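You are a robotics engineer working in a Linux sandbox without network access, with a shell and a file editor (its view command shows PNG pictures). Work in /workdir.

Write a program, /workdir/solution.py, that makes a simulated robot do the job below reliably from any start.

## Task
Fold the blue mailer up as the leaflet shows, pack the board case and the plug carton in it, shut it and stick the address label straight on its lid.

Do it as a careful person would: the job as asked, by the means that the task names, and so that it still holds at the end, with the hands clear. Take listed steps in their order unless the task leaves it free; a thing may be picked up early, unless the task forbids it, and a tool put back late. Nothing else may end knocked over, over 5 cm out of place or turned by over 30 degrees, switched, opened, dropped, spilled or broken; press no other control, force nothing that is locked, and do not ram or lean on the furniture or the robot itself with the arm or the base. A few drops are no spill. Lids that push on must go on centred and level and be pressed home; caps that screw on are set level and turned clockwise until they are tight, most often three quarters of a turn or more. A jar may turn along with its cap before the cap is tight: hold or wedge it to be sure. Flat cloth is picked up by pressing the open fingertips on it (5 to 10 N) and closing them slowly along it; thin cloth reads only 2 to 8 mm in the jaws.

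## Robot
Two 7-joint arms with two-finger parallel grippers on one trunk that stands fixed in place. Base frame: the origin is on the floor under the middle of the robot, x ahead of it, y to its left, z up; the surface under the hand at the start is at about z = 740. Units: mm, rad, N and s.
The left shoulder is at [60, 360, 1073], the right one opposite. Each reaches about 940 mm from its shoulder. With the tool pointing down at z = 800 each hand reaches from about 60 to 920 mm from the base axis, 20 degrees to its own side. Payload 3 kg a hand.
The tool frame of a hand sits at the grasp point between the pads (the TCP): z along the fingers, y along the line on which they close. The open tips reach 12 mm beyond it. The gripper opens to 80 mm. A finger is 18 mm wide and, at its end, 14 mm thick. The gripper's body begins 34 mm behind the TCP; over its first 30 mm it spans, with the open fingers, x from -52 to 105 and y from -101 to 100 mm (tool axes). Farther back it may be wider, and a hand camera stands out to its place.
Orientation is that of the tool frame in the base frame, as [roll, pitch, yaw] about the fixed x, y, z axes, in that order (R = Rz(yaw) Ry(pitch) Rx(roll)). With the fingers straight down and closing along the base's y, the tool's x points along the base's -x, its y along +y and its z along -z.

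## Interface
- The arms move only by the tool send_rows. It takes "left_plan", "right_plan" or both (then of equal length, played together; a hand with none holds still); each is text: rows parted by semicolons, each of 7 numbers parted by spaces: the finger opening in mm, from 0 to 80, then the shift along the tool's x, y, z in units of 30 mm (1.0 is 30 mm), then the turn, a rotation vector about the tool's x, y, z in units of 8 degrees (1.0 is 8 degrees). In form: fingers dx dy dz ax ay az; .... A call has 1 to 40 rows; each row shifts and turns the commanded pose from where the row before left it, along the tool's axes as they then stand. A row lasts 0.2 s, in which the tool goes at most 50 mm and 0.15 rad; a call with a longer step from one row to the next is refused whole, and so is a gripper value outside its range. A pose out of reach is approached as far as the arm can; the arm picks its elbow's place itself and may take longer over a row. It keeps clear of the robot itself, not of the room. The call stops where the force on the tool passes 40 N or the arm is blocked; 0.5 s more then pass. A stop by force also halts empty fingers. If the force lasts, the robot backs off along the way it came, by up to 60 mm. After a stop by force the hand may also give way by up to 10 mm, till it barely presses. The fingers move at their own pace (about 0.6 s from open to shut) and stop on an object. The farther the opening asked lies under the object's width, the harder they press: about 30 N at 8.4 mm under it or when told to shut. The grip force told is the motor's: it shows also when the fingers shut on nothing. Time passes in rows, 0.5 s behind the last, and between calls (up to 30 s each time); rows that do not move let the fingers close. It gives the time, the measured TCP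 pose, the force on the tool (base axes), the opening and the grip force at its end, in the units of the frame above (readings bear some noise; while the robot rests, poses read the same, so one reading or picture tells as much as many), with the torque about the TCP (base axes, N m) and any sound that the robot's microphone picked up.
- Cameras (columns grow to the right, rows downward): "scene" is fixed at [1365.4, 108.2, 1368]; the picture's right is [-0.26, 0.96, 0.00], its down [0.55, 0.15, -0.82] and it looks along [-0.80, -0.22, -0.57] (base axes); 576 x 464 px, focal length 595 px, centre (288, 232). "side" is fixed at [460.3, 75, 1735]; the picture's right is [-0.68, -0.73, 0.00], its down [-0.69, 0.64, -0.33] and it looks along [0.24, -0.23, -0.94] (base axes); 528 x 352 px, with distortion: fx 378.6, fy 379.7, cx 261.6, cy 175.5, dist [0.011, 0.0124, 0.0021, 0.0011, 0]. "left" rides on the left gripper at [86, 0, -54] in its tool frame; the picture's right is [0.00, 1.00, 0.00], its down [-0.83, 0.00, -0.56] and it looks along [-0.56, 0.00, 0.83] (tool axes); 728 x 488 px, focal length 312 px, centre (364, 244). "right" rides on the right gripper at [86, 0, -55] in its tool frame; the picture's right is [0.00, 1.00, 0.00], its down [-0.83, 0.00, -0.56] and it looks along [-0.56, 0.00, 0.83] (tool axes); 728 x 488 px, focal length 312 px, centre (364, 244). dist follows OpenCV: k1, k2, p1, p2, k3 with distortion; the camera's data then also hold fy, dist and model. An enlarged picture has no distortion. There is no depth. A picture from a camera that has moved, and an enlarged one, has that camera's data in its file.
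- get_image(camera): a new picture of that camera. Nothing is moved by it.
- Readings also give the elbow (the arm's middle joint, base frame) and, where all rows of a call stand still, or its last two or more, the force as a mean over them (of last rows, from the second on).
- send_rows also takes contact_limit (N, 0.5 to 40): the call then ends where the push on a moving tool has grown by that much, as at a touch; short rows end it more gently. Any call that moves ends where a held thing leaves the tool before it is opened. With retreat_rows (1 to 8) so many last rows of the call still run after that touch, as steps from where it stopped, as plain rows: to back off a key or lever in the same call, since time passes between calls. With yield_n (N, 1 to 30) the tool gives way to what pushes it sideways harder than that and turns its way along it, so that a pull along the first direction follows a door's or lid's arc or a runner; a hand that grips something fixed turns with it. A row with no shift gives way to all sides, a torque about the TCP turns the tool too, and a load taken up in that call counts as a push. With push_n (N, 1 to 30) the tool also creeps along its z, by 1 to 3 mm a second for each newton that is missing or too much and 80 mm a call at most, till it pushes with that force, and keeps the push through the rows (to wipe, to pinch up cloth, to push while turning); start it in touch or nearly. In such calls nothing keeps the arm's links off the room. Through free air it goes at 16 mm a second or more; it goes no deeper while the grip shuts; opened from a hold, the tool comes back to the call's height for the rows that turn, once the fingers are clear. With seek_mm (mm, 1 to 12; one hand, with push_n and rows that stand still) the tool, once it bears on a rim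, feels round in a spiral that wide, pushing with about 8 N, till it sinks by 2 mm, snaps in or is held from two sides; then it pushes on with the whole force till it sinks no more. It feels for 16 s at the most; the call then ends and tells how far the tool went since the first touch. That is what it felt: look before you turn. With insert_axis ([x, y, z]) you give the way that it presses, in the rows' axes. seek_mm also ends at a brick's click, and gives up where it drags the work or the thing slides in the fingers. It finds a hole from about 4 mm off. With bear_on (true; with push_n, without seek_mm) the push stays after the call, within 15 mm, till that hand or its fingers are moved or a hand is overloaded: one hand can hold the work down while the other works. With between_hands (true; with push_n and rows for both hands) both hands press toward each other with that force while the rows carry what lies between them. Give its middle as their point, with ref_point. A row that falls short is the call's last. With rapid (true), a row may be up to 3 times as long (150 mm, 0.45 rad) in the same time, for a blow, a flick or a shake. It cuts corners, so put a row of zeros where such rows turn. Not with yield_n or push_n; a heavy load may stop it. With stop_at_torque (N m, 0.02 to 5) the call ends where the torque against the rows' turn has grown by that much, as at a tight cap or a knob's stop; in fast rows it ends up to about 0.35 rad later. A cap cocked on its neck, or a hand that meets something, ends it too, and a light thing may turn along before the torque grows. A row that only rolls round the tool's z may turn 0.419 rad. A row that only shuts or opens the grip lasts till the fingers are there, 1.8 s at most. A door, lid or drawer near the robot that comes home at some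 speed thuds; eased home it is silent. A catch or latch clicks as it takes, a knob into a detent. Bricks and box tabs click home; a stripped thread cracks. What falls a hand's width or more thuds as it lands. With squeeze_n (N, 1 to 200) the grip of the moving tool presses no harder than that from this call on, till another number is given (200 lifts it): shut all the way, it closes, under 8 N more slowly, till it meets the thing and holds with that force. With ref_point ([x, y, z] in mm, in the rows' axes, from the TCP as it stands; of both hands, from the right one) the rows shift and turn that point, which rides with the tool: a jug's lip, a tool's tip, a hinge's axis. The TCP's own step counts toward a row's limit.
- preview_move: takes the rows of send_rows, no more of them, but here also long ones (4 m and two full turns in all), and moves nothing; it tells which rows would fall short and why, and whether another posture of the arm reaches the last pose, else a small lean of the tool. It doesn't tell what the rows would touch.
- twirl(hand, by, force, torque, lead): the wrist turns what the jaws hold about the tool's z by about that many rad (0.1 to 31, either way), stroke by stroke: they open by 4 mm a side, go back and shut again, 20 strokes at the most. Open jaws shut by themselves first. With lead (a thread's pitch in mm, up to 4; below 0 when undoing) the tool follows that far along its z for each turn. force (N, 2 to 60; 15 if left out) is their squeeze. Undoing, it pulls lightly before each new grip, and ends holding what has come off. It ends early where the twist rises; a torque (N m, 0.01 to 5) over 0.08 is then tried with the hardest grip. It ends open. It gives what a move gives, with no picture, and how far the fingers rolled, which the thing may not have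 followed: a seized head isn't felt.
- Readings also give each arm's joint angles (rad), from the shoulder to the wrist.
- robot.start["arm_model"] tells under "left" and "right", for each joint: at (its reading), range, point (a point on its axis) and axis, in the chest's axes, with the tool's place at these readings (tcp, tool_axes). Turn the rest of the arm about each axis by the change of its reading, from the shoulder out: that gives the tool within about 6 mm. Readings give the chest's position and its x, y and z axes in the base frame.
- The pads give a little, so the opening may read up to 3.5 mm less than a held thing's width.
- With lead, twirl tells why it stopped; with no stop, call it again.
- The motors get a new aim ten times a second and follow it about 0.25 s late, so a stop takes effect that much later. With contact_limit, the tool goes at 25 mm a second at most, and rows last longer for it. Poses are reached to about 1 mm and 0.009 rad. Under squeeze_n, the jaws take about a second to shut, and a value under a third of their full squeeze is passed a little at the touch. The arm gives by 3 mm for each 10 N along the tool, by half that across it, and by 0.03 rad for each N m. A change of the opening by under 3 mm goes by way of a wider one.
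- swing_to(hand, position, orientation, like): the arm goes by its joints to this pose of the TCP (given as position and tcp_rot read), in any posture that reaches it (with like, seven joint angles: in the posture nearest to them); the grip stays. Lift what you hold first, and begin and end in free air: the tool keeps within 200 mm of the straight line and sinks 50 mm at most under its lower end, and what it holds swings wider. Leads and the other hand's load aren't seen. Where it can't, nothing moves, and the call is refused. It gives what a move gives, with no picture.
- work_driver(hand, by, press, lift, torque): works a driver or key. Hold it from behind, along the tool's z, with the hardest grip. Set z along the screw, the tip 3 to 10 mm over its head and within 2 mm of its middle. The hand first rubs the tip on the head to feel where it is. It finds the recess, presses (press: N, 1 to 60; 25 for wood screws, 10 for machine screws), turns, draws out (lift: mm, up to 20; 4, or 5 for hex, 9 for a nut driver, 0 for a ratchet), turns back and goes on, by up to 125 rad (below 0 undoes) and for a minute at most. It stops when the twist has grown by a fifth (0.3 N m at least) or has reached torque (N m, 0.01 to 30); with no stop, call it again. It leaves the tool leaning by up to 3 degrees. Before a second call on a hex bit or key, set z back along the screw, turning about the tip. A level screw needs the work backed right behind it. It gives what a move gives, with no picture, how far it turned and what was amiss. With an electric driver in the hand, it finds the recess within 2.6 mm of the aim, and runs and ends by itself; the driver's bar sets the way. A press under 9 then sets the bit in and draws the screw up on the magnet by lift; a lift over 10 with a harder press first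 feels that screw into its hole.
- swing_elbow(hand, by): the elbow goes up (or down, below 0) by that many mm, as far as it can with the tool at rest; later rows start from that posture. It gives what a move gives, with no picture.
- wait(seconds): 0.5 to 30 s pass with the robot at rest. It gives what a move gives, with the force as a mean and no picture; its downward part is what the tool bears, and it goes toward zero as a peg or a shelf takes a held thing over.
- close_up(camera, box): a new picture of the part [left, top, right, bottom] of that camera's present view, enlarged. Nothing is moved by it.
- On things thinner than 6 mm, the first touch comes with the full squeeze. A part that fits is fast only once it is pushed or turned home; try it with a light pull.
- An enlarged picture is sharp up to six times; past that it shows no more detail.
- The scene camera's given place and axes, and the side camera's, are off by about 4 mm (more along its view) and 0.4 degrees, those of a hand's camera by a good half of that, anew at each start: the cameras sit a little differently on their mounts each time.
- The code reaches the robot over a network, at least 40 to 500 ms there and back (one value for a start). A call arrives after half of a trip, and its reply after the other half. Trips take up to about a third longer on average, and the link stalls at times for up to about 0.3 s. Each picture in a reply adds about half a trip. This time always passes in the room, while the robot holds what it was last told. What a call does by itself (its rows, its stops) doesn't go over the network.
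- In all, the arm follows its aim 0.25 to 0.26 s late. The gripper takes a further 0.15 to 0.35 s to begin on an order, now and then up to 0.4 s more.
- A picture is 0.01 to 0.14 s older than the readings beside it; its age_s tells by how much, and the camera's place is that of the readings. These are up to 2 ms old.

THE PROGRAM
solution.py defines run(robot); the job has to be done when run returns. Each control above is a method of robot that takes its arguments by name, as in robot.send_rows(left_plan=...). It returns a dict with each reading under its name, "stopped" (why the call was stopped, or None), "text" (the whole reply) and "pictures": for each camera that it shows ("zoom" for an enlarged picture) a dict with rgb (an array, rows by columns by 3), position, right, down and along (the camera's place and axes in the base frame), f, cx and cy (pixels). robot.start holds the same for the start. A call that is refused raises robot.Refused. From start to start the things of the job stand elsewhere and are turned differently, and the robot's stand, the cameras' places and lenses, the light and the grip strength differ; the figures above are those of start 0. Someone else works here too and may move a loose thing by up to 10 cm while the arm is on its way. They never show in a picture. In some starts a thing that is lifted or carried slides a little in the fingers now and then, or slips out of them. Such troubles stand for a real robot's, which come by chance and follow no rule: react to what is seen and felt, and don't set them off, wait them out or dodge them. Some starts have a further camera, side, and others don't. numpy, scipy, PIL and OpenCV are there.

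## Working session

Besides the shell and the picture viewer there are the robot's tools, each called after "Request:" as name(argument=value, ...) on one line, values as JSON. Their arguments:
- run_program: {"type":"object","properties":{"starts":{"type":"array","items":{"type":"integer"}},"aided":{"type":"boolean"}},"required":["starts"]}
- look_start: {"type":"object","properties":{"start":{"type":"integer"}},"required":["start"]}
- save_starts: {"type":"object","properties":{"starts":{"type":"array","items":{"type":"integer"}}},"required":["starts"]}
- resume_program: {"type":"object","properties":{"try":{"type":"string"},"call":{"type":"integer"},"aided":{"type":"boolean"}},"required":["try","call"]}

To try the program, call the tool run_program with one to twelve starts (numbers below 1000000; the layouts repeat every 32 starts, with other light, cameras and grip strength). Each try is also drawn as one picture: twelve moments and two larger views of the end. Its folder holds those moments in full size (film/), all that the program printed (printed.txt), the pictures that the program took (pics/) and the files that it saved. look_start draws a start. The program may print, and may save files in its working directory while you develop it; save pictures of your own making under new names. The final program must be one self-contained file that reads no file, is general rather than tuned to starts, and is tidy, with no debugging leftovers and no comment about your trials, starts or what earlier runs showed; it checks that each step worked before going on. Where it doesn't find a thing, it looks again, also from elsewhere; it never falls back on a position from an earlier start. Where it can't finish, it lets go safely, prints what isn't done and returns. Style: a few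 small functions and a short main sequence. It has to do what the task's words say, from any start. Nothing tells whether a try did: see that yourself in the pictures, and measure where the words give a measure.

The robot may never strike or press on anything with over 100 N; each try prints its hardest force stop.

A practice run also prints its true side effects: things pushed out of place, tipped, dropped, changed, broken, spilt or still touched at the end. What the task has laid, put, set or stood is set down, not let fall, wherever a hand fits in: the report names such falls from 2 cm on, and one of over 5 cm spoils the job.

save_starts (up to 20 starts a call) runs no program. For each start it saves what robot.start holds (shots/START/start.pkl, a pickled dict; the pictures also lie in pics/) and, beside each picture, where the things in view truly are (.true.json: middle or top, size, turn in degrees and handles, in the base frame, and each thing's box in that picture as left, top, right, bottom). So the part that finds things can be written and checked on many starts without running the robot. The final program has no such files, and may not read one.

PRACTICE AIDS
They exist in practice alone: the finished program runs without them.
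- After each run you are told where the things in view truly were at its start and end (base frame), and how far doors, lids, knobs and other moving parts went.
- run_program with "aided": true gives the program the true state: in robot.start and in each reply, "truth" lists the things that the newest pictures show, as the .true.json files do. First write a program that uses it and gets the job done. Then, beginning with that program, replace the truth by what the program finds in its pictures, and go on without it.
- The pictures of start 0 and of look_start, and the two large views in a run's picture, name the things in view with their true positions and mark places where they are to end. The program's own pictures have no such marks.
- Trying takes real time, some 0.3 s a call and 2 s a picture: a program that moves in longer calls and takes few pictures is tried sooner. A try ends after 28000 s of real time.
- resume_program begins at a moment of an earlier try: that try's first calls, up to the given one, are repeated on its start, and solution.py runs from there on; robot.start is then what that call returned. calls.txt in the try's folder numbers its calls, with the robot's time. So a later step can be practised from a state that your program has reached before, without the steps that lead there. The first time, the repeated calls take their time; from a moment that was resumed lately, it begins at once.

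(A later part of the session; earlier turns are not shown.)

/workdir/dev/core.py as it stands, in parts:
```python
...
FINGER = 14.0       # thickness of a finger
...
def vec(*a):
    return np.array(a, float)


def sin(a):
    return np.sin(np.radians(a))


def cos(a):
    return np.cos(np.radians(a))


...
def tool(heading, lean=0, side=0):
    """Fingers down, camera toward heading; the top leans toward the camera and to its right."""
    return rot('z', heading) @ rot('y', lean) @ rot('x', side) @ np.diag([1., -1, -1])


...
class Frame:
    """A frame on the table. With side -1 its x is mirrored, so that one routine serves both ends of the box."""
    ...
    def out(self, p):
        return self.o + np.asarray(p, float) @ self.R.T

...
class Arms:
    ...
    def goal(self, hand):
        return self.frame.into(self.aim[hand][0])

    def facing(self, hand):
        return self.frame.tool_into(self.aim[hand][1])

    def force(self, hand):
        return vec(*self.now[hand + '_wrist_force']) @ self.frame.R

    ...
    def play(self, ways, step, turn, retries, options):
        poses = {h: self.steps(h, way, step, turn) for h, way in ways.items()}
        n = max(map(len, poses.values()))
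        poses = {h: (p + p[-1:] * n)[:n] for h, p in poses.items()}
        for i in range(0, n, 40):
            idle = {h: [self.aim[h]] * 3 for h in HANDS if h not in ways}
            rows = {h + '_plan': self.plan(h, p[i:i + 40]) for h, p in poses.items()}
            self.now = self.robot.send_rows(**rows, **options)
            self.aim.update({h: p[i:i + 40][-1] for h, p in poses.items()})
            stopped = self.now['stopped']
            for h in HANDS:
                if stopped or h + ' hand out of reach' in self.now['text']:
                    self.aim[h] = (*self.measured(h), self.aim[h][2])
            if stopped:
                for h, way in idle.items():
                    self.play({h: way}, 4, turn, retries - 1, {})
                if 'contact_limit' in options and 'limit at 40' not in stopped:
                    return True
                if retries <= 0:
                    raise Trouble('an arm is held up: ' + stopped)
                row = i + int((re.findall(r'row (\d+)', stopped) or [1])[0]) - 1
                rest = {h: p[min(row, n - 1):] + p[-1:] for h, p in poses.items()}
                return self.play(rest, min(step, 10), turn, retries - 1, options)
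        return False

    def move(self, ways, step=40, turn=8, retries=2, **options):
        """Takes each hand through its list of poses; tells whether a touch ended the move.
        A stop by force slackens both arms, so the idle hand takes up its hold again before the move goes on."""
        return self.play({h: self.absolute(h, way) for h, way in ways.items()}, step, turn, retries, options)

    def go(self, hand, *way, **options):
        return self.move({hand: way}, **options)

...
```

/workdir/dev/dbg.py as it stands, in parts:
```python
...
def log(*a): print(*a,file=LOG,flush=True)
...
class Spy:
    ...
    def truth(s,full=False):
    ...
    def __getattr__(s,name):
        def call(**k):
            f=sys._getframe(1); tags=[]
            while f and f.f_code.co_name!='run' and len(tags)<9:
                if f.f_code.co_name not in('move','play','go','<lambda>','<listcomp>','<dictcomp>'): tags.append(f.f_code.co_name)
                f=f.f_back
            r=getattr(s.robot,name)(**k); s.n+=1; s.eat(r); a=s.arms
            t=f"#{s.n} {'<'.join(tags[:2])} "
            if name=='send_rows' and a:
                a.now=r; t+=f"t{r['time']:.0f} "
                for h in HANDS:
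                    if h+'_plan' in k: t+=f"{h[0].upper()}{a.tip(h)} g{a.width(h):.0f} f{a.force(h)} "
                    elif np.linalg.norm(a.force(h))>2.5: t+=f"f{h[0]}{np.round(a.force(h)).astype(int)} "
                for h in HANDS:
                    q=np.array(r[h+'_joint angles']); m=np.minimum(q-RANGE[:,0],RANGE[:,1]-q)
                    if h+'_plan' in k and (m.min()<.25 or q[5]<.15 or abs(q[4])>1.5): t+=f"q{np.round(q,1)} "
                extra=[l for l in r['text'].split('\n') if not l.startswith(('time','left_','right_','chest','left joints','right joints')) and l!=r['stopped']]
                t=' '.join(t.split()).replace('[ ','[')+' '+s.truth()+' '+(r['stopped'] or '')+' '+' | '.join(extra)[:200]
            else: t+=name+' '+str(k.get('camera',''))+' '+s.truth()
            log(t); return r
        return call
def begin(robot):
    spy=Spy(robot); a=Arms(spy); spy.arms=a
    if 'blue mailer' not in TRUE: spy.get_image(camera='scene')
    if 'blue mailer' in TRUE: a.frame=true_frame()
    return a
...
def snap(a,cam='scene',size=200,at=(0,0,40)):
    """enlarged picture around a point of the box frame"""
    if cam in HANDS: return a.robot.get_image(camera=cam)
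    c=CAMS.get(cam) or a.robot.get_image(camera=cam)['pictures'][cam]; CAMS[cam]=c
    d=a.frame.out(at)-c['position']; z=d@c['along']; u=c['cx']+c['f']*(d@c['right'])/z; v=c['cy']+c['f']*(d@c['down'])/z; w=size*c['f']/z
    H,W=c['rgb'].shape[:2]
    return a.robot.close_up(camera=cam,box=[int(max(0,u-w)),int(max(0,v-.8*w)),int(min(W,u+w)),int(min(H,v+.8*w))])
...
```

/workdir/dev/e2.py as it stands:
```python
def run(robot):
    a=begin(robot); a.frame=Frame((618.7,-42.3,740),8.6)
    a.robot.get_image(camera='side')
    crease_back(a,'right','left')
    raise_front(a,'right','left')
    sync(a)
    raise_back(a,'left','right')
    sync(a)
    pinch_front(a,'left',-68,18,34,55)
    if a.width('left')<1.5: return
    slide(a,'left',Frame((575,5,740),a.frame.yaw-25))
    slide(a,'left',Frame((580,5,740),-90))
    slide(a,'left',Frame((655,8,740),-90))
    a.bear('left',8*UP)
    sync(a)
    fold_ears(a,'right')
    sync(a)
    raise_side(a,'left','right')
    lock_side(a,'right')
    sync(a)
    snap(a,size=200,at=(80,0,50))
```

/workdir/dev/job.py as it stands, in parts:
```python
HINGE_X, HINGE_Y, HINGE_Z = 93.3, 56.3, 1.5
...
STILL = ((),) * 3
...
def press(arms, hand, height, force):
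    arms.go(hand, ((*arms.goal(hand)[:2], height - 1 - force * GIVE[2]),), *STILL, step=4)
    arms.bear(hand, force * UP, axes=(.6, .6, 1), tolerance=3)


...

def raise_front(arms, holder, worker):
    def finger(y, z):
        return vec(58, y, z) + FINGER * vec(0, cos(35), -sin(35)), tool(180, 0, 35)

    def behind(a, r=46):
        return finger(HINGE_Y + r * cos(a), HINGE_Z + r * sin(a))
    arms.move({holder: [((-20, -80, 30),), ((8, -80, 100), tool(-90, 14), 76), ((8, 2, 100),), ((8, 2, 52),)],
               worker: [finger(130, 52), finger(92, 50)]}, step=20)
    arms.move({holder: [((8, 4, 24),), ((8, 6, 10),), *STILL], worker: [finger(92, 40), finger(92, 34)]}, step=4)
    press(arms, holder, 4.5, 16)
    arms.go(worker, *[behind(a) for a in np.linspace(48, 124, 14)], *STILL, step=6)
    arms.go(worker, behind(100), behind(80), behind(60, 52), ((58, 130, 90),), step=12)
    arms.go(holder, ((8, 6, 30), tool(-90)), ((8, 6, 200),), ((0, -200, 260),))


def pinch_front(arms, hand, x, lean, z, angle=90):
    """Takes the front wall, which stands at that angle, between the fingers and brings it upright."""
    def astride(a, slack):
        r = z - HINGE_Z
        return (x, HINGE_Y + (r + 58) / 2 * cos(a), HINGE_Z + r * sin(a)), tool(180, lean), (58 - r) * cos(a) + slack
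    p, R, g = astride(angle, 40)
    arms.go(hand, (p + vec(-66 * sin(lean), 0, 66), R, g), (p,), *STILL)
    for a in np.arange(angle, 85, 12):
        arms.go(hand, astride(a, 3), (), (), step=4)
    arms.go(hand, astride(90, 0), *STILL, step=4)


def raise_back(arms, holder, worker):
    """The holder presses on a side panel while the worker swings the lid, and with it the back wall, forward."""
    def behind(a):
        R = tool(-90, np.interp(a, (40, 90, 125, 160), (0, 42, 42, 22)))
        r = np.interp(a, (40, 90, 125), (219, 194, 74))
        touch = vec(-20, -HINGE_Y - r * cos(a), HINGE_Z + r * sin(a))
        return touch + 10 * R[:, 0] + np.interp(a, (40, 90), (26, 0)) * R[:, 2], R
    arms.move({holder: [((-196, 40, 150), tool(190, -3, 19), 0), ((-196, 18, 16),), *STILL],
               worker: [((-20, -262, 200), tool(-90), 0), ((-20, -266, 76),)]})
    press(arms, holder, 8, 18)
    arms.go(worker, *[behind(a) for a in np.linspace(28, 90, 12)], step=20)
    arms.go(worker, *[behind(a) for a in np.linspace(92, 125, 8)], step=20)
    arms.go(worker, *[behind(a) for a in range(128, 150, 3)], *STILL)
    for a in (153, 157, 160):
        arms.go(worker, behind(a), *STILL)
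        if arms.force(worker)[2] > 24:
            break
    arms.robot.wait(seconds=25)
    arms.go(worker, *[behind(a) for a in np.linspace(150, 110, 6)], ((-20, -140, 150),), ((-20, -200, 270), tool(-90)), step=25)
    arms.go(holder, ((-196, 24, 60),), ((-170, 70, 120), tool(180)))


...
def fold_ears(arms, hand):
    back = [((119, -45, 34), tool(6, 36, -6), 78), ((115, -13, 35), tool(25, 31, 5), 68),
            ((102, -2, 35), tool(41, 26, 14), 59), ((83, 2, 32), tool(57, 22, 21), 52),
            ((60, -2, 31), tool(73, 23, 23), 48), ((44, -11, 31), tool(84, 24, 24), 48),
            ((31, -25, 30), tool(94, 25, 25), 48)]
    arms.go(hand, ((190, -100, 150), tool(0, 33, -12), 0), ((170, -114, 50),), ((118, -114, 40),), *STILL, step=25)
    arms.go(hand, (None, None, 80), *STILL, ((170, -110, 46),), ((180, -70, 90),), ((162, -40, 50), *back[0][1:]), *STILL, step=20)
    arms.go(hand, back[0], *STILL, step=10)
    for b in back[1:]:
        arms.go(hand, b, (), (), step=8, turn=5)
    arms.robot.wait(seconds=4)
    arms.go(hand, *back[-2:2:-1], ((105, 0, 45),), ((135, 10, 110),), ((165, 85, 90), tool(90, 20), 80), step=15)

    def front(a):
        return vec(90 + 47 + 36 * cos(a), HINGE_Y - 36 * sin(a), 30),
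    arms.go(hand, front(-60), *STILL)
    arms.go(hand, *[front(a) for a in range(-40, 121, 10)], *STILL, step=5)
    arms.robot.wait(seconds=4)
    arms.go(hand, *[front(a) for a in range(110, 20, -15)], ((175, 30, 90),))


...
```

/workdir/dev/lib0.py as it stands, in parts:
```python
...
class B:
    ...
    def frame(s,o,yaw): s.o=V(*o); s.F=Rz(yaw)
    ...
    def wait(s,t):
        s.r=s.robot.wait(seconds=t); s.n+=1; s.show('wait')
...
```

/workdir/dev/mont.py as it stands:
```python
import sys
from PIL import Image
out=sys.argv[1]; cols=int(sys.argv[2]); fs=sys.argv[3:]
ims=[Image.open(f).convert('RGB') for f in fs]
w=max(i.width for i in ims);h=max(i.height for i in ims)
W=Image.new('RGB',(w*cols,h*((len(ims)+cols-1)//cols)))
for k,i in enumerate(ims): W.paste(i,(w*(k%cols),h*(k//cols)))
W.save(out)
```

```bash
cd /workdir && ./lg 190 | awk '/pinch_front/{p=1} p||/stop/' | grep -v "get_image"
```

```text
#23 raise_front t52 L[62.3 51.3 41.3] g0 f[1.2 1. 0.5] F=94 Ol=0 Or=0 M[622,-53,742]/5/0 stopped in row 15 (left hand): the force on the tool passed its limit at 40 N (the readings are from 
#25 raise_front t55 L[65.1 49.8 39.6] g0 f[1.4 1.7 -0.9] fr[-1 -2 4] F=85 M[623,-60,742]/3/0 stopped in row 4 (left hand): the force on the tool passed its limit at 40 N (the readings are fr
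#48 pinch_front t126 L[-67.4 81.8 26.8] g55 f[0.4 -0. 0.2] q[0.9 0.6 -0.3 2.2 -0.2 0.1 1. ]   
#49 pinch_front t128 L[-67.2 80.5 29. ] g19 f[0.5 -1.4 4.3] q[0.9 0.6 -0.3 2.2 -0.2 0.1 1. ] F=54 M[623,-61,741]/3/0  
#50 pinch_front t130 L[-68.9 71.7 32.9] g13 f[0.6 0.3 -0.1] B=91 F=65 L=0 M[623,-56,743]/6/2 stopped in row 5 (left hand): the held thing left the tool; the commanded pose is now the measure
#51 pinch_front t132 R[-20.9 -200. 270.8] g0 f[-0.1 0.8 0.2] M[623,-56,744]/6/2  
#52 pinch_front t133 L[-67.5 73.3 31.5] g14 f[0.7 -1. 0.4] M[624,-56,743]/6/1  
#53 pinch_front t135 L[-67.9 65. 33. ] g8 f[-0.7 0.7 0. ] F=76 M[621,-59,743]/4/1 stopped in row 5 (left hand): the held thing left the tool; the commanded pose is now the measured one 
#54 pinch_front t136 R[-19.7 -200.1 269.8] g0 f[-0.4 0.5 -0.3] M[621,-60,743]/4/1  
#55 pinch_front t137 L[-67.8 64.9 33. ] g8 f[-1. 0.6 0.1]   
#56 pinch_front t139 L[-67.8 57.5 33.5] g3 f[0.2 0.8 0.7] F=88 M[620,-59,743]/3/1  
#57 slide t143 L[-68.6 57.2 34.6] g3 f[0.2 -0.3 1.7] q[0.6 0.5 -0.1 2.4 -0.4 -0.1 0.5] M[573,6,743]/-22/2  
#58 slide t148 L[-68.5 57. 35.8] g3 f[0.1 -0.2 0.8] M[580,7,744]/-90/2  
#59 slide t151 L[-68.8 56.6 34.2] g3 f[-0.2 0. 0.6] M[655,10,743]/-90/1  
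#60 bear t152 L[-68.9 57.2 32. ] g3 f[-0.3 -0.8 -0.2] M[655,10,742]/-90/0  
#61 bear t154 L[-69. 56.8 31.4] g3 f[0.7 -0.4 5. ] F=90 M[655,11,742]/-90/0  
#62 bear t155 L[-68.7 56.8 31.4] g3 f[-1.6 -0.1 6.4] M[655,10,742]/-90/0  
#63 bear t156 L[-68.6 57. 31.4] g3 f[-0.7 -1.7 9. ]   
B=90 F=89 T=1 ebl=-69 ebr=-39
#66 fold_ears t162 fl[1 -2 8] R[118. -114.3 40.7] g0 f[-0.3 0.3 -0.5] ebl=-39  
#67 fold_ears t166 fl[-1 0 9] R[162.3 -40.2 49.1] g80 f[0.9 -0.8 0.3] B=94 M[656,10,742]/-90/0 ebl=-17  
#68 fold_ears t169 fl[-1 -2 7] R[126.3 -41.7 37.6] g80 f[15.6 2.1 5.7] B=89 M[653,14,741]/-92/0 wl=17  the left forearm leant on something, up to 10 N | 
#69 fold_ears t171 fl[-3 -1 7] R[119.8 -11.5 37.7] g68 f[8.4 3.7 2.4] B=86 M[652,14,741]/-92/0 ebl=28 wl=41  the left forearm leant on something, up to 10 N | 
#70 fold_ears t173 fl[-2 -1 8] R[106.6 1.9 38.6] g59 f[6.7 5.1 3.6] M[652,14,741]/-93/0 ebl=47 wl=53  the left forearm leant on something, up to 8 N | 
#71 fold_ears t175 fl[-2 -1 8] R[85.8 4.6 32.2] g52 f[5.2 6.3 0.4] B=72 M[651,15,741]/-93/0 ebl=14 wl=63  the left forearm leant on something, up to 9 N | 
#72 fold_ears t177 fl[-3 -1 8] R[60. -1.4 29.8] g48 f[0.3 -0.1 -0.4] B=74 M[653,13,741]/-92/0 wl=32  the left forearm leant on something, up to 9 N | 
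#73 fold_ears t179 fl[-2 0 8] R[44.4 -11.2 31.3] g48 f[-0.2 -0.5 -0.8] L=6  
#74 fold_ears t181 fl[-3 -1 9] R[30.8 -24.7 30.4] g48 f[0.2 0.5 -0.1] M[653,13,741]/-91/0  
#75 fold_ears wait  M[654,12,741]/-91/0
#76 fold_ears t191 fl[-3 -2 10] R[164.6 86.5 90.7] g80 f[-0.1 0.1 0.6]   
#77 fold_ears t193 fl[-2 -1 8] R[155. 87.1 30.4] g80 f[-0.8 0.2 -0.5]   
#78 fold_ears t201 fl[-2 0 8] R[120.7 25. 30.4] g80 f[-0. -0.7 0. ] M[655,11,741]/-90/0 efl=160  
#79 fold_ears wait  
#80 fold_ears t208 fl[-2 -1 9] R[173.6 29.6 86.9] g80 f[-0.2 -0.7 0. ] efl=94  
B=74 F=89 L=6 T=1 ebl=14 ebr=-39 efl=94 wl=32
#83 raise_side t210 L[-71.6 56. 38.1] g3 f[0.1 0.7 1.6] B=76 Or=2 M[654,13,758]/-90/9  
#84 raise_side t213 R[235.1 7.9 24.7] g0 f[0. 0.2 -0.6] M[655,13,758]/-90/9  
#85 raise_side t215 fl[-3 1 1] R[218.7 7.2 23.1] g0 f[3.2 0.1 -0.2]   
#86 raise_side t217 L[-66.9 56.7 31.2] g3 f[-1.9 0.7 4.8] R[210.2 5.3 24. ] g0 f[2.5 -0.2 -0.3] Il=14 Ol=6 Tl=17 M[654,12,742]/-90/0  
#87 raise_side t220 fl[-2 0 4] R[172.3 7.2 63. ] g0 f[2. 0.1 -1.1] Il=11 Ol=8 Tl=65 M[654,10,743]/-90/1 ebl=16  
#88 raise_side t224 fl[-1 1 5] R[106. 5.9 81.8] g0 f[0.1 0.7 0.1] Il=0 Ol=0 Tl=38 M[654,10,742]/-90/0 ebl=14  
#89 raise_side t227 fl[1 1 4] R[100. 3.4 75.1] g70 f[-0.4 0.2 0.3] B=74  
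#90 raise_side t229 fl[0 1 4] R[85.6 3.1 55.3] g70 f[0.3 0.3 0.8] M[654,10,741]/-90/0  
#91 lock_side t231 fl[1 2 4] R[87.8 7. 46.2] g70 f[-1.1 0.7 -0.7] M[654,10,742]/-90/0  
#92 lock_side t233 fl[-1 0 4] R[77.5 6.3 46.7] g46 f[-0.3 0.8 -0.8]   
#93 lock_side t235 fl[0 1 5] R[80.3 5.8 38.7] g37 f[0.2 0.3 0.4]   
#94 lock_side t236 fl[0 1 5] R[83.6 6.4 34.1] g28 f[0. 0.7 1. ]   
#95 lock_side t238 fl[-1 1 4] R[88.5 5.8 32.7] g18 f[-0.1 -0.3 -0.1]   
#96 lock_side t240 fl[-1 0 5] R[90.9 5.4 31.2] g11 f[-0.6 0.6 0.4] M[654,10,741]/-90/0  
#97 lock_side t241 fl[0 2 5] R[90.9 5.5 28.1] g11 f[0.2 -0. 0.5] M[654,10,742]/-90/0  
#98 lock_side t243 fl[0 1 5] R[90.8 6.4 26.1] g11 f[-0.8 -0.2 -1. ] M[654,10,741]/-90/0  
#99 lock_side t244 fl[0 0 4] R[90.6 6.5 24.3] g11 f[0. 0.6 0.4] M[654,10,742]/-90/0  
#100 lock_side t246 fl[-1 1 5] R[90.8 6.3 22.3] g11 f[0.1 -0.5 -0.5]   
#101 lock_side t248 fl[1 1 5] R[89.4 6.5 20.1] g11 f[0.3 0.4 0.2] M[654,10,741]/-90/0  
#102 lock_side t249 fl[0 1 5] R[89.6 6.9 19.9] g11 f[-0. -2. 3.2]   
#103 lock_side t251 fl[-1 1 4] R[89.1 7.8 19.7] g11 f[1.1 -3.2 7.7]   
#104 lock_side t252 fl[0 1 4] R[90.3 8.3 19.8] g3 f[1.7 -3.9 7.6] M[655,10,741]/-90/0 efl=91  
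#105 lock_side t255 fl[0 0 5] R[90.4 8.1 19.9] g30 f[-0.2 0.1 -0.3]   
#106 lock_side t257 fl[-2 1 4] R[201.5 29.6 202.9] g30 f[-0.2 1.2 -0.6] M[654,10,741]/-90/0 ebr=-33  
B=74 F=90 L=7 Or=1 T=1 Tl=38 ebl=14 ebr=-33 efl=91 wl=32 wr=-1
#110 snap close_up scene 
```

```bash
cd /workdir
python3 - <<'E'
s=open('dev/job.py').read()
a=s.index("def raise_front")
b=s.index("def raise_back(")
s=s[:a]+'''def raise_front(arms, holder, worker):
    def finger(y, z):
        return vec(54, y, z) + FINGER * vec(0, cos(35), -sin(35)), tool(180, 0, 35)

    def behind(a):
        r = np.interp(a, (45, 110, 150), (52, 45, 43))
        return finger(HINGE_Y + r * cos(a), HINGE_Z + r * sin(a))
    arms.move({holder: [((-20, -80, 30),), ((10, -80, 100), tool(-90, 14), 76), ((10, 8, 100),), ((10, 8, 56),)],
               worker: [finger(130, 52), finger(92, 50)]}, step=20)
    arms.move({holder: [((10, 10, 26),), ((10, 12, 10),), *STILL], worker: [finger(92, 42), behind(44)]}, step=4)
    press(arms, holder, 4.5, 18)
    arms.go(worker, *[behind(a) for a in range(50, 96, 5)], (), behind(70), behind(44), step=6)
    arms.go(holder, ((10, 12, 12),), ((10, -32, 12), tool(-90, 8)), *STILL, step=10)
    press(arms, holder, 4, 20)
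    arms.go(worker, *[behind(a) for a in range(50, 156, 5)], *STILL, step=6)
    arms.robot.wait(seconds=20)
    arms.go(worker, *[behind(a) for a in range(140, 59, -10)], ((54, 125, 90),))
    arms.go(holder, ((10, -28, 30), tool(-90)), ((10, -28, 200),), ((0, -200, 260),))


def pinch_front(arms, hand, x, lean, z):
    R = tool(180, lean)
    arms.go(hand, ((x - 66 * sin(lean), 60, z + 66), R, 40), ((x, 59, z),), *STILL)
    arms.go(hand, ((x, HINGE_Y, z), R, 0), *STILL)


def let_go(arms, hand):
    """Opens the fingers and draws them back along the tool."""
    arms.go(hand, (None, None, 36), *STILL)
    arms.go(hand, (arms.goal(hand) - 70 * arms.facing(hand)[:, 2],))


'''+s[b:]
s=s.replace("r = np.interp(a, (40, 90, 125), (219, 194, 74))","r = np.interp(a, (40, 90, 125, 150), (219, 194, 74, 66))").replace("for a in (153, 157, 160):","for a in (152, 155, 158, 161, 164):").replace("if arms.force(worker)[2] > 24:","if arms.force(worker)[2] > 25:")
s=s.replace("back = [((119, -45, 34), tool(6, 36, -6), 78), ((115, -13, 35), tool(25, 31, 5), 68),","back = [((125, -34, 30), tool(-5, 31, -7), 78), ((125, -17, 33), tool(5, 35, 0), 78), ((116, -9, 35), tool(25, 31, 5), 68),")
s=s.replace("arms.go(hand, (None, None, 80), *STILL, ((170, -110, 46),), ((180, -70, 90),), ((162, -40, 50), *back[0][1:]), *STILL, step=20)","""arms.go(hand, (None, None, 80), *STILL, ((118, -102, 40),), *STILL, step=5)
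    arms.go(hand, ((170, -110, 46),), ((185, -70, 90),), ((170, -36, 50), *back[0][1:]), ((155, -36, 34),), *STILL, step=20)""").replace("*back[-2:2:-1]","*back[-2:3:-1]")
open('dev/job.py','w').write(s)
s=open('dev/core.py').read()
s=s.replace("""                for h, way in idle.items():
                    self.play({h: way}, 4, turn, retries - 1, {})
""","""                for h, way in idle.items():
                    if np.linalg.norm(way[0][0] - self.aim[h][0]) > 1.5:
                        self.play({h: way}, 4, turn, retries - 1, {})
""").replace("""                if retries <= 0:
""","""                retries -= .3 if 'left the tool' in stopped else 1
                if retries < 0:
""").replace("min(step, 10), turn, retries - 1, options)","min(step, 10), turn, retries, options)")
open('dev/core.py','w').write(s)
E
sed -i "s/pinch_front(a,'left',-68,18,34,55)/pinch_front(a,'left',-68,18,34)/; s/    a.bear('left',8\*UP)/    let_go(a,'left'); sync(a); pinch_front(a,'left',-60,28,35); a.bear('left',8*UP)/" dev/e2.py; ./mk e2
```

```text
(no output)
```

Request:
run_program(starts=[0], aided=true)

```text
start 0: the program ran to its end; ended at 290 s after 115 calls; force stops 0; side effects: ship box front is still touched; picture: runs/039_start0/film.png
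truly, at the start (base frame, mm): blue mailer middle [619.0, -42.0, 741.0], turned -171.0 degrees; board case middle [910.0, -261.0, 748.0], turned 99.0 degrees; blue mailer inside top [619.0, -46.0, 743.0], turned -171.0 degrees; plug carton middle [837.0, -142.0, 748.0], turned -177.0 degrees; address label middle [420.0, -212.0, 815.0], turned -172.0 degrees; label feeder middle [425.0, -253.0, 777.0], turned -172.0 degrees; blue mailer right lid wing middle [542.0, -227.0, 741.0], turned to 0.0 degrees (shut 90.0, open 0.0); blue mailer right back ear middle [518.0, -143.0, 741.0], turned to 0.0 degrees (shut 90.0, open 0.0); blue mailer lid middle [644.0, -211.0, 741.0], turned to -0.0 degrees (shut 90.0, open 0.0); blue mailer tuck flap middle [656.0, -291.0, 741.0], turned to -0.0 degrees (shut 90.0, open 0.0); leaflet middle [695.0, -433.0, 873.0], turned 180.0 degrees; blue mailer right wall top middle [465.0, -66.0, 741.0], turned to 0.0 degrees (shut 90.0, open 0.0); blue mailer right inner wall middle [433.0, -71.0, 741.0], turned to 0.0 degrees (shut 90.0, open 0.0); blue mailer back wall middle [632.0, -128.0, 741.0], turned to -0.0 degrees (shut 90.0, open 0.0); blue mailer right outer wall middle [497.0, -61.0, 741.0], turned to -0.0 degrees (shut 90.0, open 0.0); blue mailer front wall middle [606.0, 42.0, 741.0], turned to 0.0 degrees (shut 90.0, open 0.0)
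truly, at the end (base frame, mm): blue mailer middle [655.0, 13.0, 742.0], turned 90.0 degrees; board case middle [910.0, -261.0, 748.0], turned 99.0 degrees; blue mailer inside top [651.0, 13.0, 743.0], turned 90.0 degrees; plug carton middle [837.0, -142.0, 748.0], turned -177.0 degrees; address label middle [420.0, -212.0, 815.0], turned -172.0 degrees; blue mailer right front ear middle [716.0, 127.0, 770.0], turned to -11.1 degrees (shut 90.0, open 0.0); blue mailer front wall middle [712.0, 13.0, 771.0], turned to 90.2 degrees (shut 90.0, open 0.0); blue mailer right outer wall middle [655.0, 136.0, 742.0], turned to 0.7 degrees (shut 90.0, open 0.0); blue mailer right wall top middle [655.0, 169.0, 742.0], turned to -0.1 degrees (shut 90.0, open 0.0); blue mailer back wall middle [597.0, 13.0, 771.0], turned to 86.1 degrees (shut 90.0, open 0.0); blue mailer right back ear middle [581.0, 122.0, 769.0], turned to -38.7 degrees (shut 90.0, open 0.0); blue mailer right inner wall middle [655.0, 201.0, 743.0], turned to 0.3 degrees (shut 90.0, open 0.0); blue mailer right lid wing middle [590.0, 116.0, 856.0], turned to -1.3 degrees (shut 90.0, open 0.0); blue mailer lid middle [591.0, 13.0, 855.0], turned to -0.1 degrees (shut 90.0, open 0.0); blue mailer left front ear middle [687.0, -78.0, 770.0], turned to 89.1 degrees (shut 90.0, open 0.0); blue mailer left lid wing middle [591.0, -91.0, 856.0], turned to -0.0 degrees (shut 90.0, open 0.0)
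truly, parts that move: blue mailer right lid wing turns from 90 (shut) to 0 (open) degrees: 0 at the start, -2.2 to 0.1 on the way, -1.3 at the end; blue mailer right back ear turns from 90 (shut) to 0 (open) degrees: 0 at the start, -68.7 to 0.1 on the way, -38.7 at the end; blue mailer lid turns from 90 (shut) to 0 (open) degrees: -0 at the start, -3.8 to 7.6 on the way, -0.1 at the end; blue mailer tuck flap turns from 90 (shut) to 0 (open) degrees: -0 at the start, -0 to 1 on the way, 0.7 at the end; blue mailer right wall top turns from 90 (shut) to 0 (open) degrees: 0 at the start, -0.4 to 0 on the way, -0.1 at the end; blue mailer right inner wall turns from 90 (shut) to 0 (open) degrees: 0 at the start, 0 to 0.5 on the way, 0.3 at the end; blue mailer back wall turns from 90 (shut) to 0 (open) degrees: -0 at the start, -0 to 159.6 on the way, 86.1 at the end; blue mailer right outer wall turns from 90 (shut) to 0 (open) degrees: -0 at the start, -0.5 to 1.9 on the way, 0.7 at the end
```

```bash
cd /workdir && ./lg 170 | awk '/raise_front/{p=1} p||/stop/' | grep -v "get_image\|bear" | sed 's/q\[[^]]*\]//; s/M\[[^ ]*//'
```

```text
#20 raise_front t42 L[54.7 106.6 42.8] g0 f[0.1 -0.5 0.2] R[12.1 9.3 56.6] g76 f[0.3 0.5 0.2]   
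#21 raise_front t46 L[54.2 106.6 29.5] g0 f[1.5 0.3 -4.6] R[11.2 11.4 16.8] g76 f[-0.5 -0.8 14.1] B=33 F=18   
#22 press<raise_front t48 fl[0 1 -4] R[11.3 12.7 5.2] g76 f[0.8 2.3 12.9] F=44   
#27 raise_front t58 L[55. 104.5 29.4] g0 f[-0.7 -0.4 -0.2] fr[2 2 13] F=46  
#28 raise_front t61 R[10. -32.2 11.1] g76 f[0.2 -1.1 -0.7] F=44   
#29 press<raise_front t63 R[9. -32.3 4.1] g76 f[-7.8 -0.3 18.3]   
#33 raise_front t73 L[54.9 30.5 20.9] g0 f[-5.2 8.9 15.7] fr[-3 -1 19] B=31 F=144 Or=0 efl=-21 efr=-21  
#34 raise_front wait   efl=-25 efr=-25
#35 raise_front t97 L[55.8 127.1 89.8] g0 f[-0.2 -0.6 -0.6] fr[-2 -2 18] F=87 efl=-11 efr=-11  
#36 raise_front t100 R[-1.7 -200.9 261.9] g76 f[-0.7 -0.7 -0.4]   
B=31 F=87 efl=-11 efr=-11
#39 raise_back t104 L[-195.4 19.2 14.7] g0 f[-1.1 0.3 0. ] R[-21.3 -268.4 73.8] g0 f[1. 0.1 -0.3]    
#40 press<raise_back t106 L[-195.8 18.6 6.1] g0 f[-1.3 1.7 11.2]    
#45 raise_back t116 fl[-3 2 18] R[-19.7 -64.6 187.6] g0 f[-0.3 -0.2 -0.1] B=84 L=8  
#46 raise_back t119 fl[-2 3 18] R[-19.7 -22.1 55.4] g0 f[-0.5 -1. 2.8] B=125 L=3  
#47 raise_back t122 fl[1 1 17] R[-19.2 -8.8 37.9] g0 f[-5.8 0. 16.7] B=144 L=7  ebr=-14  
#48 raise_back t124 fl[1 1 17] R[-18.9 -6.6 35. ] g0 f[-3.3 1.9 17.3] B=147 ebl=-24 ebr=-24  
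#49 raise_back t125 fl[2 0 18] R[-19. -5.6 32.9] g0 f[-3.5 0.9 17.7] B=150 L=5 ebl=-31 ebr=-31  
#50 raise_back t127 fl[2 1 17] R[-19. -4.8 31.2] g0 f[-2.9 0.2 19.8] B=152 L=1 ebl=-40 ebr=-40  
#51 raise_back t128 fl[0 1 17] R[-19. -3. 27.4] g0 f[-3.2 1.2 18.2] B=156 F=75 L=-1 ebl=-54 ebr=-54  
#52 raise_back t130 fl[2 1 18] R[-18.8 -2.1 23.9] g0 f[-2.9 1. 18.2] B=160 F=67 L=-4 ebl=-69 ebr=-68  
#53 raise_back wait  
#54 raise_back t160 fl[1 1 18] R[-19.4 -201.9 270. ] g0 f[-0.3 0.3 -0.4] B=98 F=70 L=0  ebr=-39  
#55 raise_back t162 L[-168.7 71.9 121.6] g0 f[-0. -0.3 -1. ]   
B=97 F=70 T=1 ebl=-70 ebr=-39 efl=-11 efr=-11
#58 pinch_front t165 L[-64.8 59.6 36. ] g40 f[0.6 0.2 -0.2] B=93   
#59 pinch_front t167 L[-65.5 56.4 35.7] g3 f[0.4 -0.9 -0.1] B=91 F=90   
#60 slide t170 L[-67.8 57.1 35.8] g3 f[-0.2 0. 0.3]    
#61 slide t177 L[-69.4 55.3 35.9] g3 f[-0.2 0.2 0. ] B=85   
#62 slide t180 L[-68.9 57.1 35.6] g3 f[-0.1 0.5 -0.6]   
#63 let_go t182 L[-68.9 57.1 35.7] g35 f[0.3 -0.2 -0.5] F=87   
#64 let_go t183 L[-90.6 58.2 100.2] g35 f[-0.4 -0.7 -0.5]   
B=84 F=87 T=1 ebl=-70 ebr=-39 efl=-11 efr=-11
#67 pinch_front t186 L[-59.6 59.2 37.8] g40 f[-0.8 0.3 -0.6]   
#68 pinch_front t188 L[-60.1 56.5 36.5] g3 f[0.4 0.4 -1.5] F=90   
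B=84 F=90 T=1 ebl=-70 ebr=-39 efl=-11 efr=-11
#74 fold_ears t197 fl[0 0 9] R[118.7 -113.8 40.4] g0 f[-0.2 -0.4 -0.5]  ebl=-40  
#75 fold_ears t200 fl[0 0 8] R[118.1 -102.6 39.3] g80 f[0.3 -1.2 0.4] B=95  ebl=28 wr=-2  
#76 fold_ears t204 fl[-1 0 8] R[157.4 -36.6 33.8] g80 f[0.2 -0.1 0. ]  ebl=4  
#77 fold_ears t206 fl[0 0 8] R[125.7 -34.4 30.6] g80 f[0.3 0.1 -0.7]   
#78 fold_ears t208 fl[1 0 7] R[126. -17.1 31.8] g80 f[-0.2 -0.7 0.8]   
#79 fold_ears t210 fl[0 0 8] R[117.8 -8.5 35.2] g68 f[-0.4 -0.4 -0.2]  ebl=21  
#80 fold_ears t212 fl[-1 0 7] R[104. -3.1 35.3] g60 f[3.9 -4.1 4.2]  ebl=43  
#81 fold_ears t214 fl[-1 1 7] R[84.3 0.9 31. ] g52 f[0.4 -0.3 0.6] B=92  ebl=79  
#82 fold_ears t217 fl[-1 0 7] R[61.6 -2.7 29.9] g48 f[1.3 0.9 0.1]  ebl=109  
#83 fold_ears t218 fl[0 1 7] R[46.4 -11.4 30.7] g48 f[0.5 0.3 0.2] B=88  ebl=127  
#84 fold_ears t220 fl[-2 -1 8] R[32.2 -25.7 30. ] g48 f[0.2 1.5 -1. ] B=85  ebl=149  
#85 fold_ears wait  
#86 fold_ears t231 fl[0 0 8] R[164.3 84.9 91. ] g80 f[0.7 1.1 0.3]   
#87 fold_ears t232 fl[-1 -1 8] R[154.4 85.5 33.3] g80 f[-0. -0.4 -0.4] ebl=87  
#88 fold_ears t241 fl[-1 1 6] R[120.1 25.3 29.2] g80 f[-0.1 -1.6 0.1]  efl=162  
#89 fold_ears wait  
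#90 fold_ears t248 fl[-2 0 6] R[176.3 30.7 88.3] g80 f[-0.2 0.3 -1.7]  efl=94  
B=85 F=90 T=1 ebl=87 ebr=-39 efl=94 efr=-11 wr=-2
#93 raise_side t250 L[-65.3 55.4 45.8] g3 f[0.1 0.4 -0.3]   
#94 raise_side t253 R[233.6 6. 22.7] g0 f[0.6 0.5 -0.7] F=88  
#95 raise_side t255 fl[-3 0 0] R[218.4 6.3 21.9] g0 f[2.8 -0.4 -0.7]   
#96 raise_side t257 L[-61.5 55.6 36.2] g3 f[-3.9 0.7 4.5] R[208.6 5.2 22.5] g0 f[2.3 -0.9 1.2] F=90 Il=10 Ol=15 Tl=11   
#97 raise_side t260 fl[-3 1 5] R[172.1 5.4 63.8] g0 f[1.7 1. 1.4] Il=13 Ol=38 Tl=14  
#98 raise_side t264 fl[-3 2 4] R[107.1 5.1 80.8] g0 f[1.3 0.3 -0.9] Il=4 Ol=86 Tl=4  ebl=89  
#99 raise_side t267 fl[-3 2 4] R[99.9 2.3 75.8] g70 f[-0.3 -0.3 2.2] Il=13 Ol=90 Tl=47   
#100 raise_side t269 fl[-2 1 6] R[87.4 1.7 56.3] g70 f[1.2 -0.6 2.3] Il=10 Tl=85 ebl=91  
#101 lock_side t271 fl[-2 1 4] R[88.9 6.5 48. ] g70 f[-1.4 -1.6 2.2] Il=14 Tl=98  
#102 lock_side t273 fl[-1 2 4] R[79.5 7.2 47.3] g46 f[-0.2 0.1 2.7] Il=20   
#103 lock_side t275 fl[-1 0 5] R[81.1 6.5 38.6] g38 f[-1.5 -1.7 0.8] Il=40  
#104 lock_side t276 fl[1 0 4] R[83.1 6.2 34.1] g28 f[-1.6 1.7 2.6] Il=53   
#105 lock_side t278 fl[1 0 4] R[85.6 6.3 33. ] g20 f[-4.8 -0.2 2.9] Il=63 ebl=89 efl=90  
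#106 lock_side t280 fl[2 1 5] R[86.8 6.1 33.2] g18 f[-5.7 -0.4 5.4] Il=72 Tl=91   
#107 lock_side t281 fl[3 2 4] R[86.9 6.2 33.2] g18 f[-5.4 -5.9 13.2]   
#108 lock_side t283 fl[2 1 4] R[87. 6.3 33.2] g18 f[-3.8 -5.2 17.7] Il=74  
#109 lock_side t284 fl[3 1 4] R[87.1 6.4 33.2] g18 f[-4. -3.5 16.6]   
#110 lock_side t287 fl[2 1 5] R[86.7 6.7 33.2] g30 f[-1. 0.4 0.2] Il=70 Ol=88 Tl=85  
#111 lock_side t289 fl[2 0 4] R[200.2 27.5 199.2] g30 f[-1. -0.1 0.5]   
B=86 F=90 Il=70 Ol=88 Or=1 T=1 Tl=85 ebl=89 ebr=-39 efl=89 efr=-11 wr=-1
#115 snap close_up scene 
```

```bash
cd /workdir
cat > dev/e3.py <<'E'
def run(robot):
    a=arms=begin(robot); hand='right'; a.frame=Frame((655,12.5,740),-90)
    a.aim['left']=(a.aim['left'][0]-vec(0,0,1.5),a.aim['left'][1],0)
    for x,z,side,g in((84,33,-6,24),(86,33,-6,17),(87,33,0,14),(88,33,6,11),(89,33,12,9),(90,33,12,6),(90,33,6,6),(90,33,0,6),(90,33,-4,6),(90.5,33,0,11)):
        arms.go(hand, ((x, 6, z), tool(90,23,side), g), *STILL,turn=3)
    for z in range(30,15,-2):
        arms.go(hand,((90.5,6,z),),*STILL)
        if a.force(hand)[2]>18: break
    arms.go(hand, (None, None, 30), *STILL)
    log(a.robot.truth(True))
    snap(a,size=200,at=(80,0,50))
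    arms.go(hand,((90, 30, 100),), ((200, 30, 200),))
    snap(a,size=200,at=(80,0,50))
E
./mk e3
```

```text
(no output)
```

Request:
resume_program(try="039_start0", call=104, aided=true)

```text
start 0: the program ran to its end; ended at 314 s after 23 calls; force stops 0; side effects: ship box front is still touched; picture: runs/040_start0/film.png
truly, at the start (base frame, mm): blue mailer middle [619.0, -42.0, 741.0], turned -171.0 degrees; board case middle [910.0, -261.0, 748.0], turned 99.0 degrees; blue mailer inside top [619.0, -46.0, 743.0], turned -171.0 degrees; plug carton middle [837.0, -142.0, 748.0], turned -177.0 degrees; address label middle [420.0, -212.0, 815.0], turned -172.0 degrees; label feeder middle [425.0, -253.0, 777.0], turned -172.0 degrees; blue mailer right lid wing middle [542.0, -227.0, 741.0], turned to 0.0 degrees (shut 90.0, open 0.0); blue mailer right back ear middle [518.0, -143.0, 741.0], turned to 0.0 degrees (shut 90.0, open 0.0); blue mailer lid middle [644.0, -211.0, 741.0], turned to -0.0 degrees (shut 90.0, open 0.0); blue mailer tuck flap middle [656.0, -291.0, 741.0], turned to -0.0 degrees (shut 90.0, open 0.0); leaflet middle [695.0, -433.0, 873.0], turned 180.0 degrees; blue mailer right wall top middle [465.0, -66.0, 741.0], turned to 0.0 degrees (shut 90.0, open 0.0); blue mailer right inner wall middle [433.0, -71.0, 741.0], turned to 0.0 degrees (shut 90.0, open 0.0); blue mailer back wall middle [632.0, -128.0, 741.0], turned to -0.0 degrees (shut 90.0, open 0.0); blue mailer right outer wall middle [497.0, -61.0, 741.0], turned to -0.0 degrees (shut 90.0, open 0.0); blue mailer front wall middle [606.0, 42.0, 741.0], turned to 0.0 degrees (shut 90.0, open 0.0)
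truly, at the end (base frame, mm): blue mailer middle [655.0, 12.0, 742.0], turned 90.0 degrees; board case middle [910.0, -261.0, 748.0], turned 99.0 degrees; blue mailer inside top [651.0, 12.0, 743.0], turned 90.0 degrees; plug carton middle [837.0, -142.0, 748.0], turned -177.0 degrees; address label middle [420.0, -212.0, 815.0], turned -172.0 degrees; blue mailer right front ear middle [716.0, 127.0, 770.0], turned to -10.4 degrees (shut 90.0, open 0.0); blue mailer front wall middle [712.0, 13.0, 771.0], turned to 90.3 degrees (shut 90.0, open 0.0); blue mailer right outer wall middle [655.0, 135.0, 742.0], turned to 0.7 degrees (shut 90.0, open 0.0); blue mailer right wall top middle [655.0, 168.0, 742.0], turned to -0.1 degrees (shut 90.0, open 0.0); blue mailer back wall middle [597.0, 12.0, 771.0], turned to 86.1 degrees (shut 90.0, open 0.0); blue mailer right back ear middle [581.0, 121.0, 769.0], turned to -39.3 degrees (shut 90.0, open 0.0); blue mailer right inner wall middle [655.0, 200.0, 743.0], turned to 0.2 degrees (shut 90.0, open 0.0); blue mailer right lid wing middle [590.0, 116.0, 856.0], turned to -1.3 degrees (shut 90.0, open 0.0); blue mailer lid middle [591.0, 12.0, 855.0], turned to -0.0 degrees (shut 90.0, open 0.0); blue mailer left front ear middle [687.0, -78.0, 770.0], turned to 89.5 degrees (shut 90.0, open 0.0); blue mailer left inner wall middle [656.0, -74.0, 774.0], turned to 108.9 degrees (shut 90.0, open 0.0)
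truly, parts that move: blue mailer right lid wing turns from 90 (shut) to 0 (open) degrees: 0 at the start, -2.4 to 0.2 on the way, -1.3 at the end; blue mailer right back ear turns from 90 (shut) to 0 (open) degrees: 0 at the start, -69.8 to 0.1 on the way, -39.3 at the end; blue mailer lid turns from 90 (shut) to 0 (open) degrees: -0 at the start, -3.7 to 7.7 on the way, -0 at the end; blue mailer tuck flap turns from 90 (shut) to 0 (open) degrees: -0 at the start, -0 to 1 on the way, 0.7 at the end; blue mailer right wall top turns from 90 (shut) to 0 (open) degrees: 0 at the start, -0.4 to 0 on the way, -0.1 at the end; blue mailer right inner wall turns from 90 (shut) to 0 (open) degrees: 0 at the start, 0 to 0.6 on the way, 0.2 at the end; blue mailer back wall turns from 90 (shut) to 0 (open) degrees: -0 at the start, -0 to 159.8 on the way, 86.1 at the end; blue mailer right outer wall turns from 90 (shut) to 0 (open) degrees: -0 at the start, -0.6 to 1.8 on the way, 0.7 at the end
```

```bash
cd /workdir && ./lg 230| sed 's/q\[[^]]*\]//; s/C\[[^ ]*//g'
```

```text
#1 t278 fl[1 1 6] R[85. 5.3 33.3] g24 f[-0.9 -0.4 -0.2] B=86 F=90 Il=66 Ol=89 Tl=93 L[420,-212,815]/8/0 M[656,13,741]/-90/0  ebl=89 efl=90 efr=-10   
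#2 t280 fl[1 0 4] R[85.9 6.4 33.7] g20 f[-2. -2.2 1.8] Il=78 Tl=86  
#3 t282 fl[1 0 5] R[87.7 6.2 34.1] g16 f[-4.9 0.9 3.5] Il=90 Tl=79  
#4 t284 fl[1 0 4] R[87.9 5.3 34.1] g14 f[-3.3 1.4 2.5] Il=98 Tl=74  
#5 t286 fl[3 0 5] R[88.1 4.5 34. ] g14 f[-6.7 -0.6 2.4] Il=105 Tl=70 M[655,12,741]/-90/0  
#6 t287 fl[4 1 5] R[88.4 4.6 34. ] g13 f[-7.5 0.2 1.1] M[655,12,742]/-90/0  
#7 t290 fl[3 0 4] R[89.4 4.9 34.5] g11 f[-3. -1.2 3.7]   
#8 t292 fl[3 0 5] R[89.8 5.2 34.4] g11 f[-0.5 -2.3 5.3] Il=108 M[656,12,741]/-90/0  
#9 t293 fl[3 0 6] R[91.4 5.8 34.3] g10 f[-0.3 -1.3 3.7] Il=110  
#10 t295 fl[2 0 5] R[91.2 4.3 33.1] g11 f[-1.7 -0.2 0. ] M[656,12,742]/-90/0  
#11 t297 fl[2 0 5] R[91.3 4.1 30.7] g12 f[-2. 0. 1.9] M[656,12,741]/-90/0  
#12 t298 fl[3 0 5] R[91.2 4.7 29.1] g11 f[-3. -0.1 2.2]   
#13 t300 fl[3 0 4] R[90.8 4.2 27.1] g11 f[-2.2 0.8 2.2]   
#14 t302 fl[2 1 4] R[90.8 4.4 26.9] g11 f[-1. -1.7 7.4] M[656,12,742]/-90/0  
#15 t303 fl[3 1 5] R[90.8 4.7 26.7] g11 f[-1.8 -3.8 8.5]   
#16 t305 fl[3 1 4] R[90.9 5.6 26.5] g11 f[-0.9 -4.9 13.2] M[656,12,742]/-89/0  
#17 t306 fl[2 1 4] R[90.7 6.3 26.1] g12 f[0.8 -6.5 17.4] M[656,12,742]/-89/1  
#18 t308 fl[2 1 5] R[90.6 6.7 26. ] g12 f[1.4 -7.5 20.5]   
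#19 t310 fl[1 0 5] R[90.4 7.6 26.4] g30 f[-0.4 0.8 1.8] M[656,12,741]/-89/0  
B=86 F=90 Il=109 Ol=90 Or=1 Tl=70 ebl=90 efl=90 efr=-10
#20 snap get_image scene 
#21 snap close_up scene 
#22 t313 fl[2 -1 6] R[202.7 29.5 200.5] g30 f[0.6 -0.6 -0.4] M[655,12,742]/-90/0 ebr=-39  
#23 snap close_up scene 
```

```bash
cd /workdir && ls runs | tail -2; grep -i -c "click\|sound\|heard" runs/040_start0/log.txt; python3 dev/mont.py dev/a.png 2 $(ls runs/040_start0/pics/*zoom*.png); cat runs/040_start0/printed.txt | head
```

```text
039_start0
040_start0
0
```

View /workdir/dev/a.png

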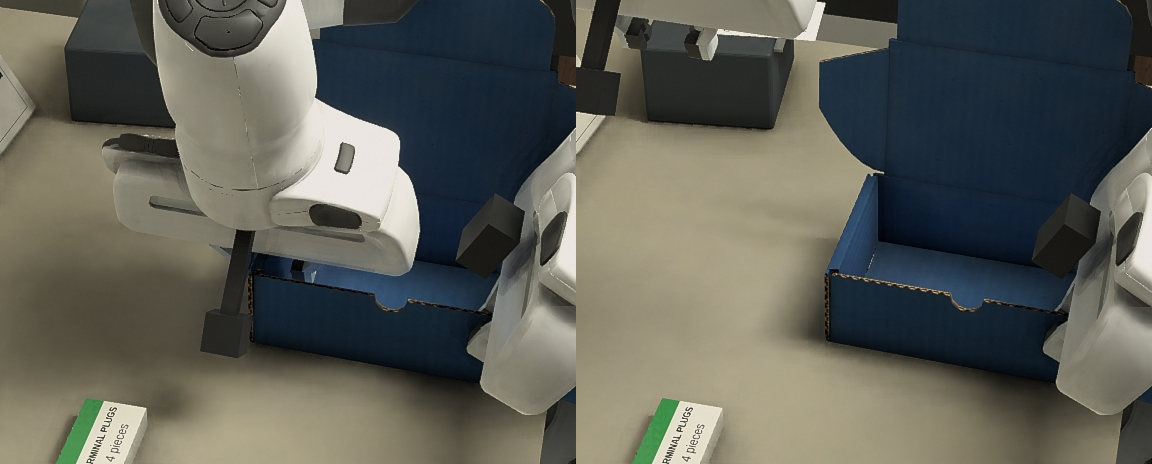

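```bash
cd /workdir
python3 - <<'E'
s=open('dev/dbg.py').read()
s=s.replace("            log(t); return r","""            odd=[k_ for k_ in r if not k_.startswith(('left_','right_','chest')) and k_ not in('time','text','stopped','pictures','truth')]
            log(t+(' ODD '+str({k_:r[k_] for k_ in odd})[:150] if odd else '')); return r""")
s+='''
def peek(a,hand,p,size=25):
    """zoom of a hand camera on a box-frame point"""
    c=a.robot.get_image(camera=hand)['pictures'][hand]
    d=a.frame.out(p)-c['position']; z=d@c['along']; u=c['cx']+c['f']*(d@c['right'])/z; v=c['cy']+c['f']*(d@c['down'])/z; w=size*c['f']/z
    return a.robot.close_up(camera=hand,box=[int(max(0,u-w)),int(max(0,v-.67*w)),int(min(728,u+w)),int(min(488,v+.67*w))])
'''
open('dev/dbg.py','w').write(s)
E
cat > dev/e3.py <<'E'
def run(robot):
    a=arms=begin(robot); hand='right'; a.frame=Frame((655,12.5,740),-90)
    a.aim['left']=(a.aim['left'][0]-vec(0,0,1.5),a.aim['left'][1],0)
    for x,z,side,g in((84,33,-6,24),(86,33,-6,17),(87,33,0,14),(88,33,6,11),(89,33,12,6),(90,33,0,6)):
        arms.go(hand, ((x, 6, z), tool(90,23,side), g), *STILL,turn=3)
    arms.go(hand, (None, None, 40), *STILL)
    arms.go(hand,((90, 20, 110),), ((-10, 0, 110),tool(180,0)) if 0 else ((60,0,110),tool(90,34)),((30,-40,90),tool(60,30)) if 0 else ((40,-95+100,110),),*STILL)
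    arms.go(hand,((120,0,100),tool(180,0),80),*STILL)
    peek(a,hand,(86,0,4),60)
    peek(a,hand,(86,30,4),22)
    log(a.robot.truth(True))
    # press on the top with the closed fingertips
    arms.go(hand,((110,10,110),tool(90,23),0),((86,6,72),),*STILL)
    for z in range(66,45,-2):
        arms.go(hand,((86,6,z),),*STILL)
        if a.force(hand)[2]>30: break
    arms.go(hand,((90,10,110),),((120,0,100),tool(180,0),80),*STILL)
    peek(a,hand,(86,0,4),60)
    peek(a,hand,(86,30,4),22)
    log(a.robot.truth(True))
E
python3 - <<'E'
s=open('/workdir/dev/e3.py').read()
import re
s=re.sub(r"    arms.go\(hand,\(\(90, 20, 110\),\).*\n","    arms.go(hand,((90, 20, 110),))\n",s)
s=s.replace("((120,0,100),tool(180,0),80)","((45,-5,85),tool(90,25,20),80)")
open('/workdir/dev/e3.py','w').write(s)
E
./mk e3
```

```text
(no output)
```

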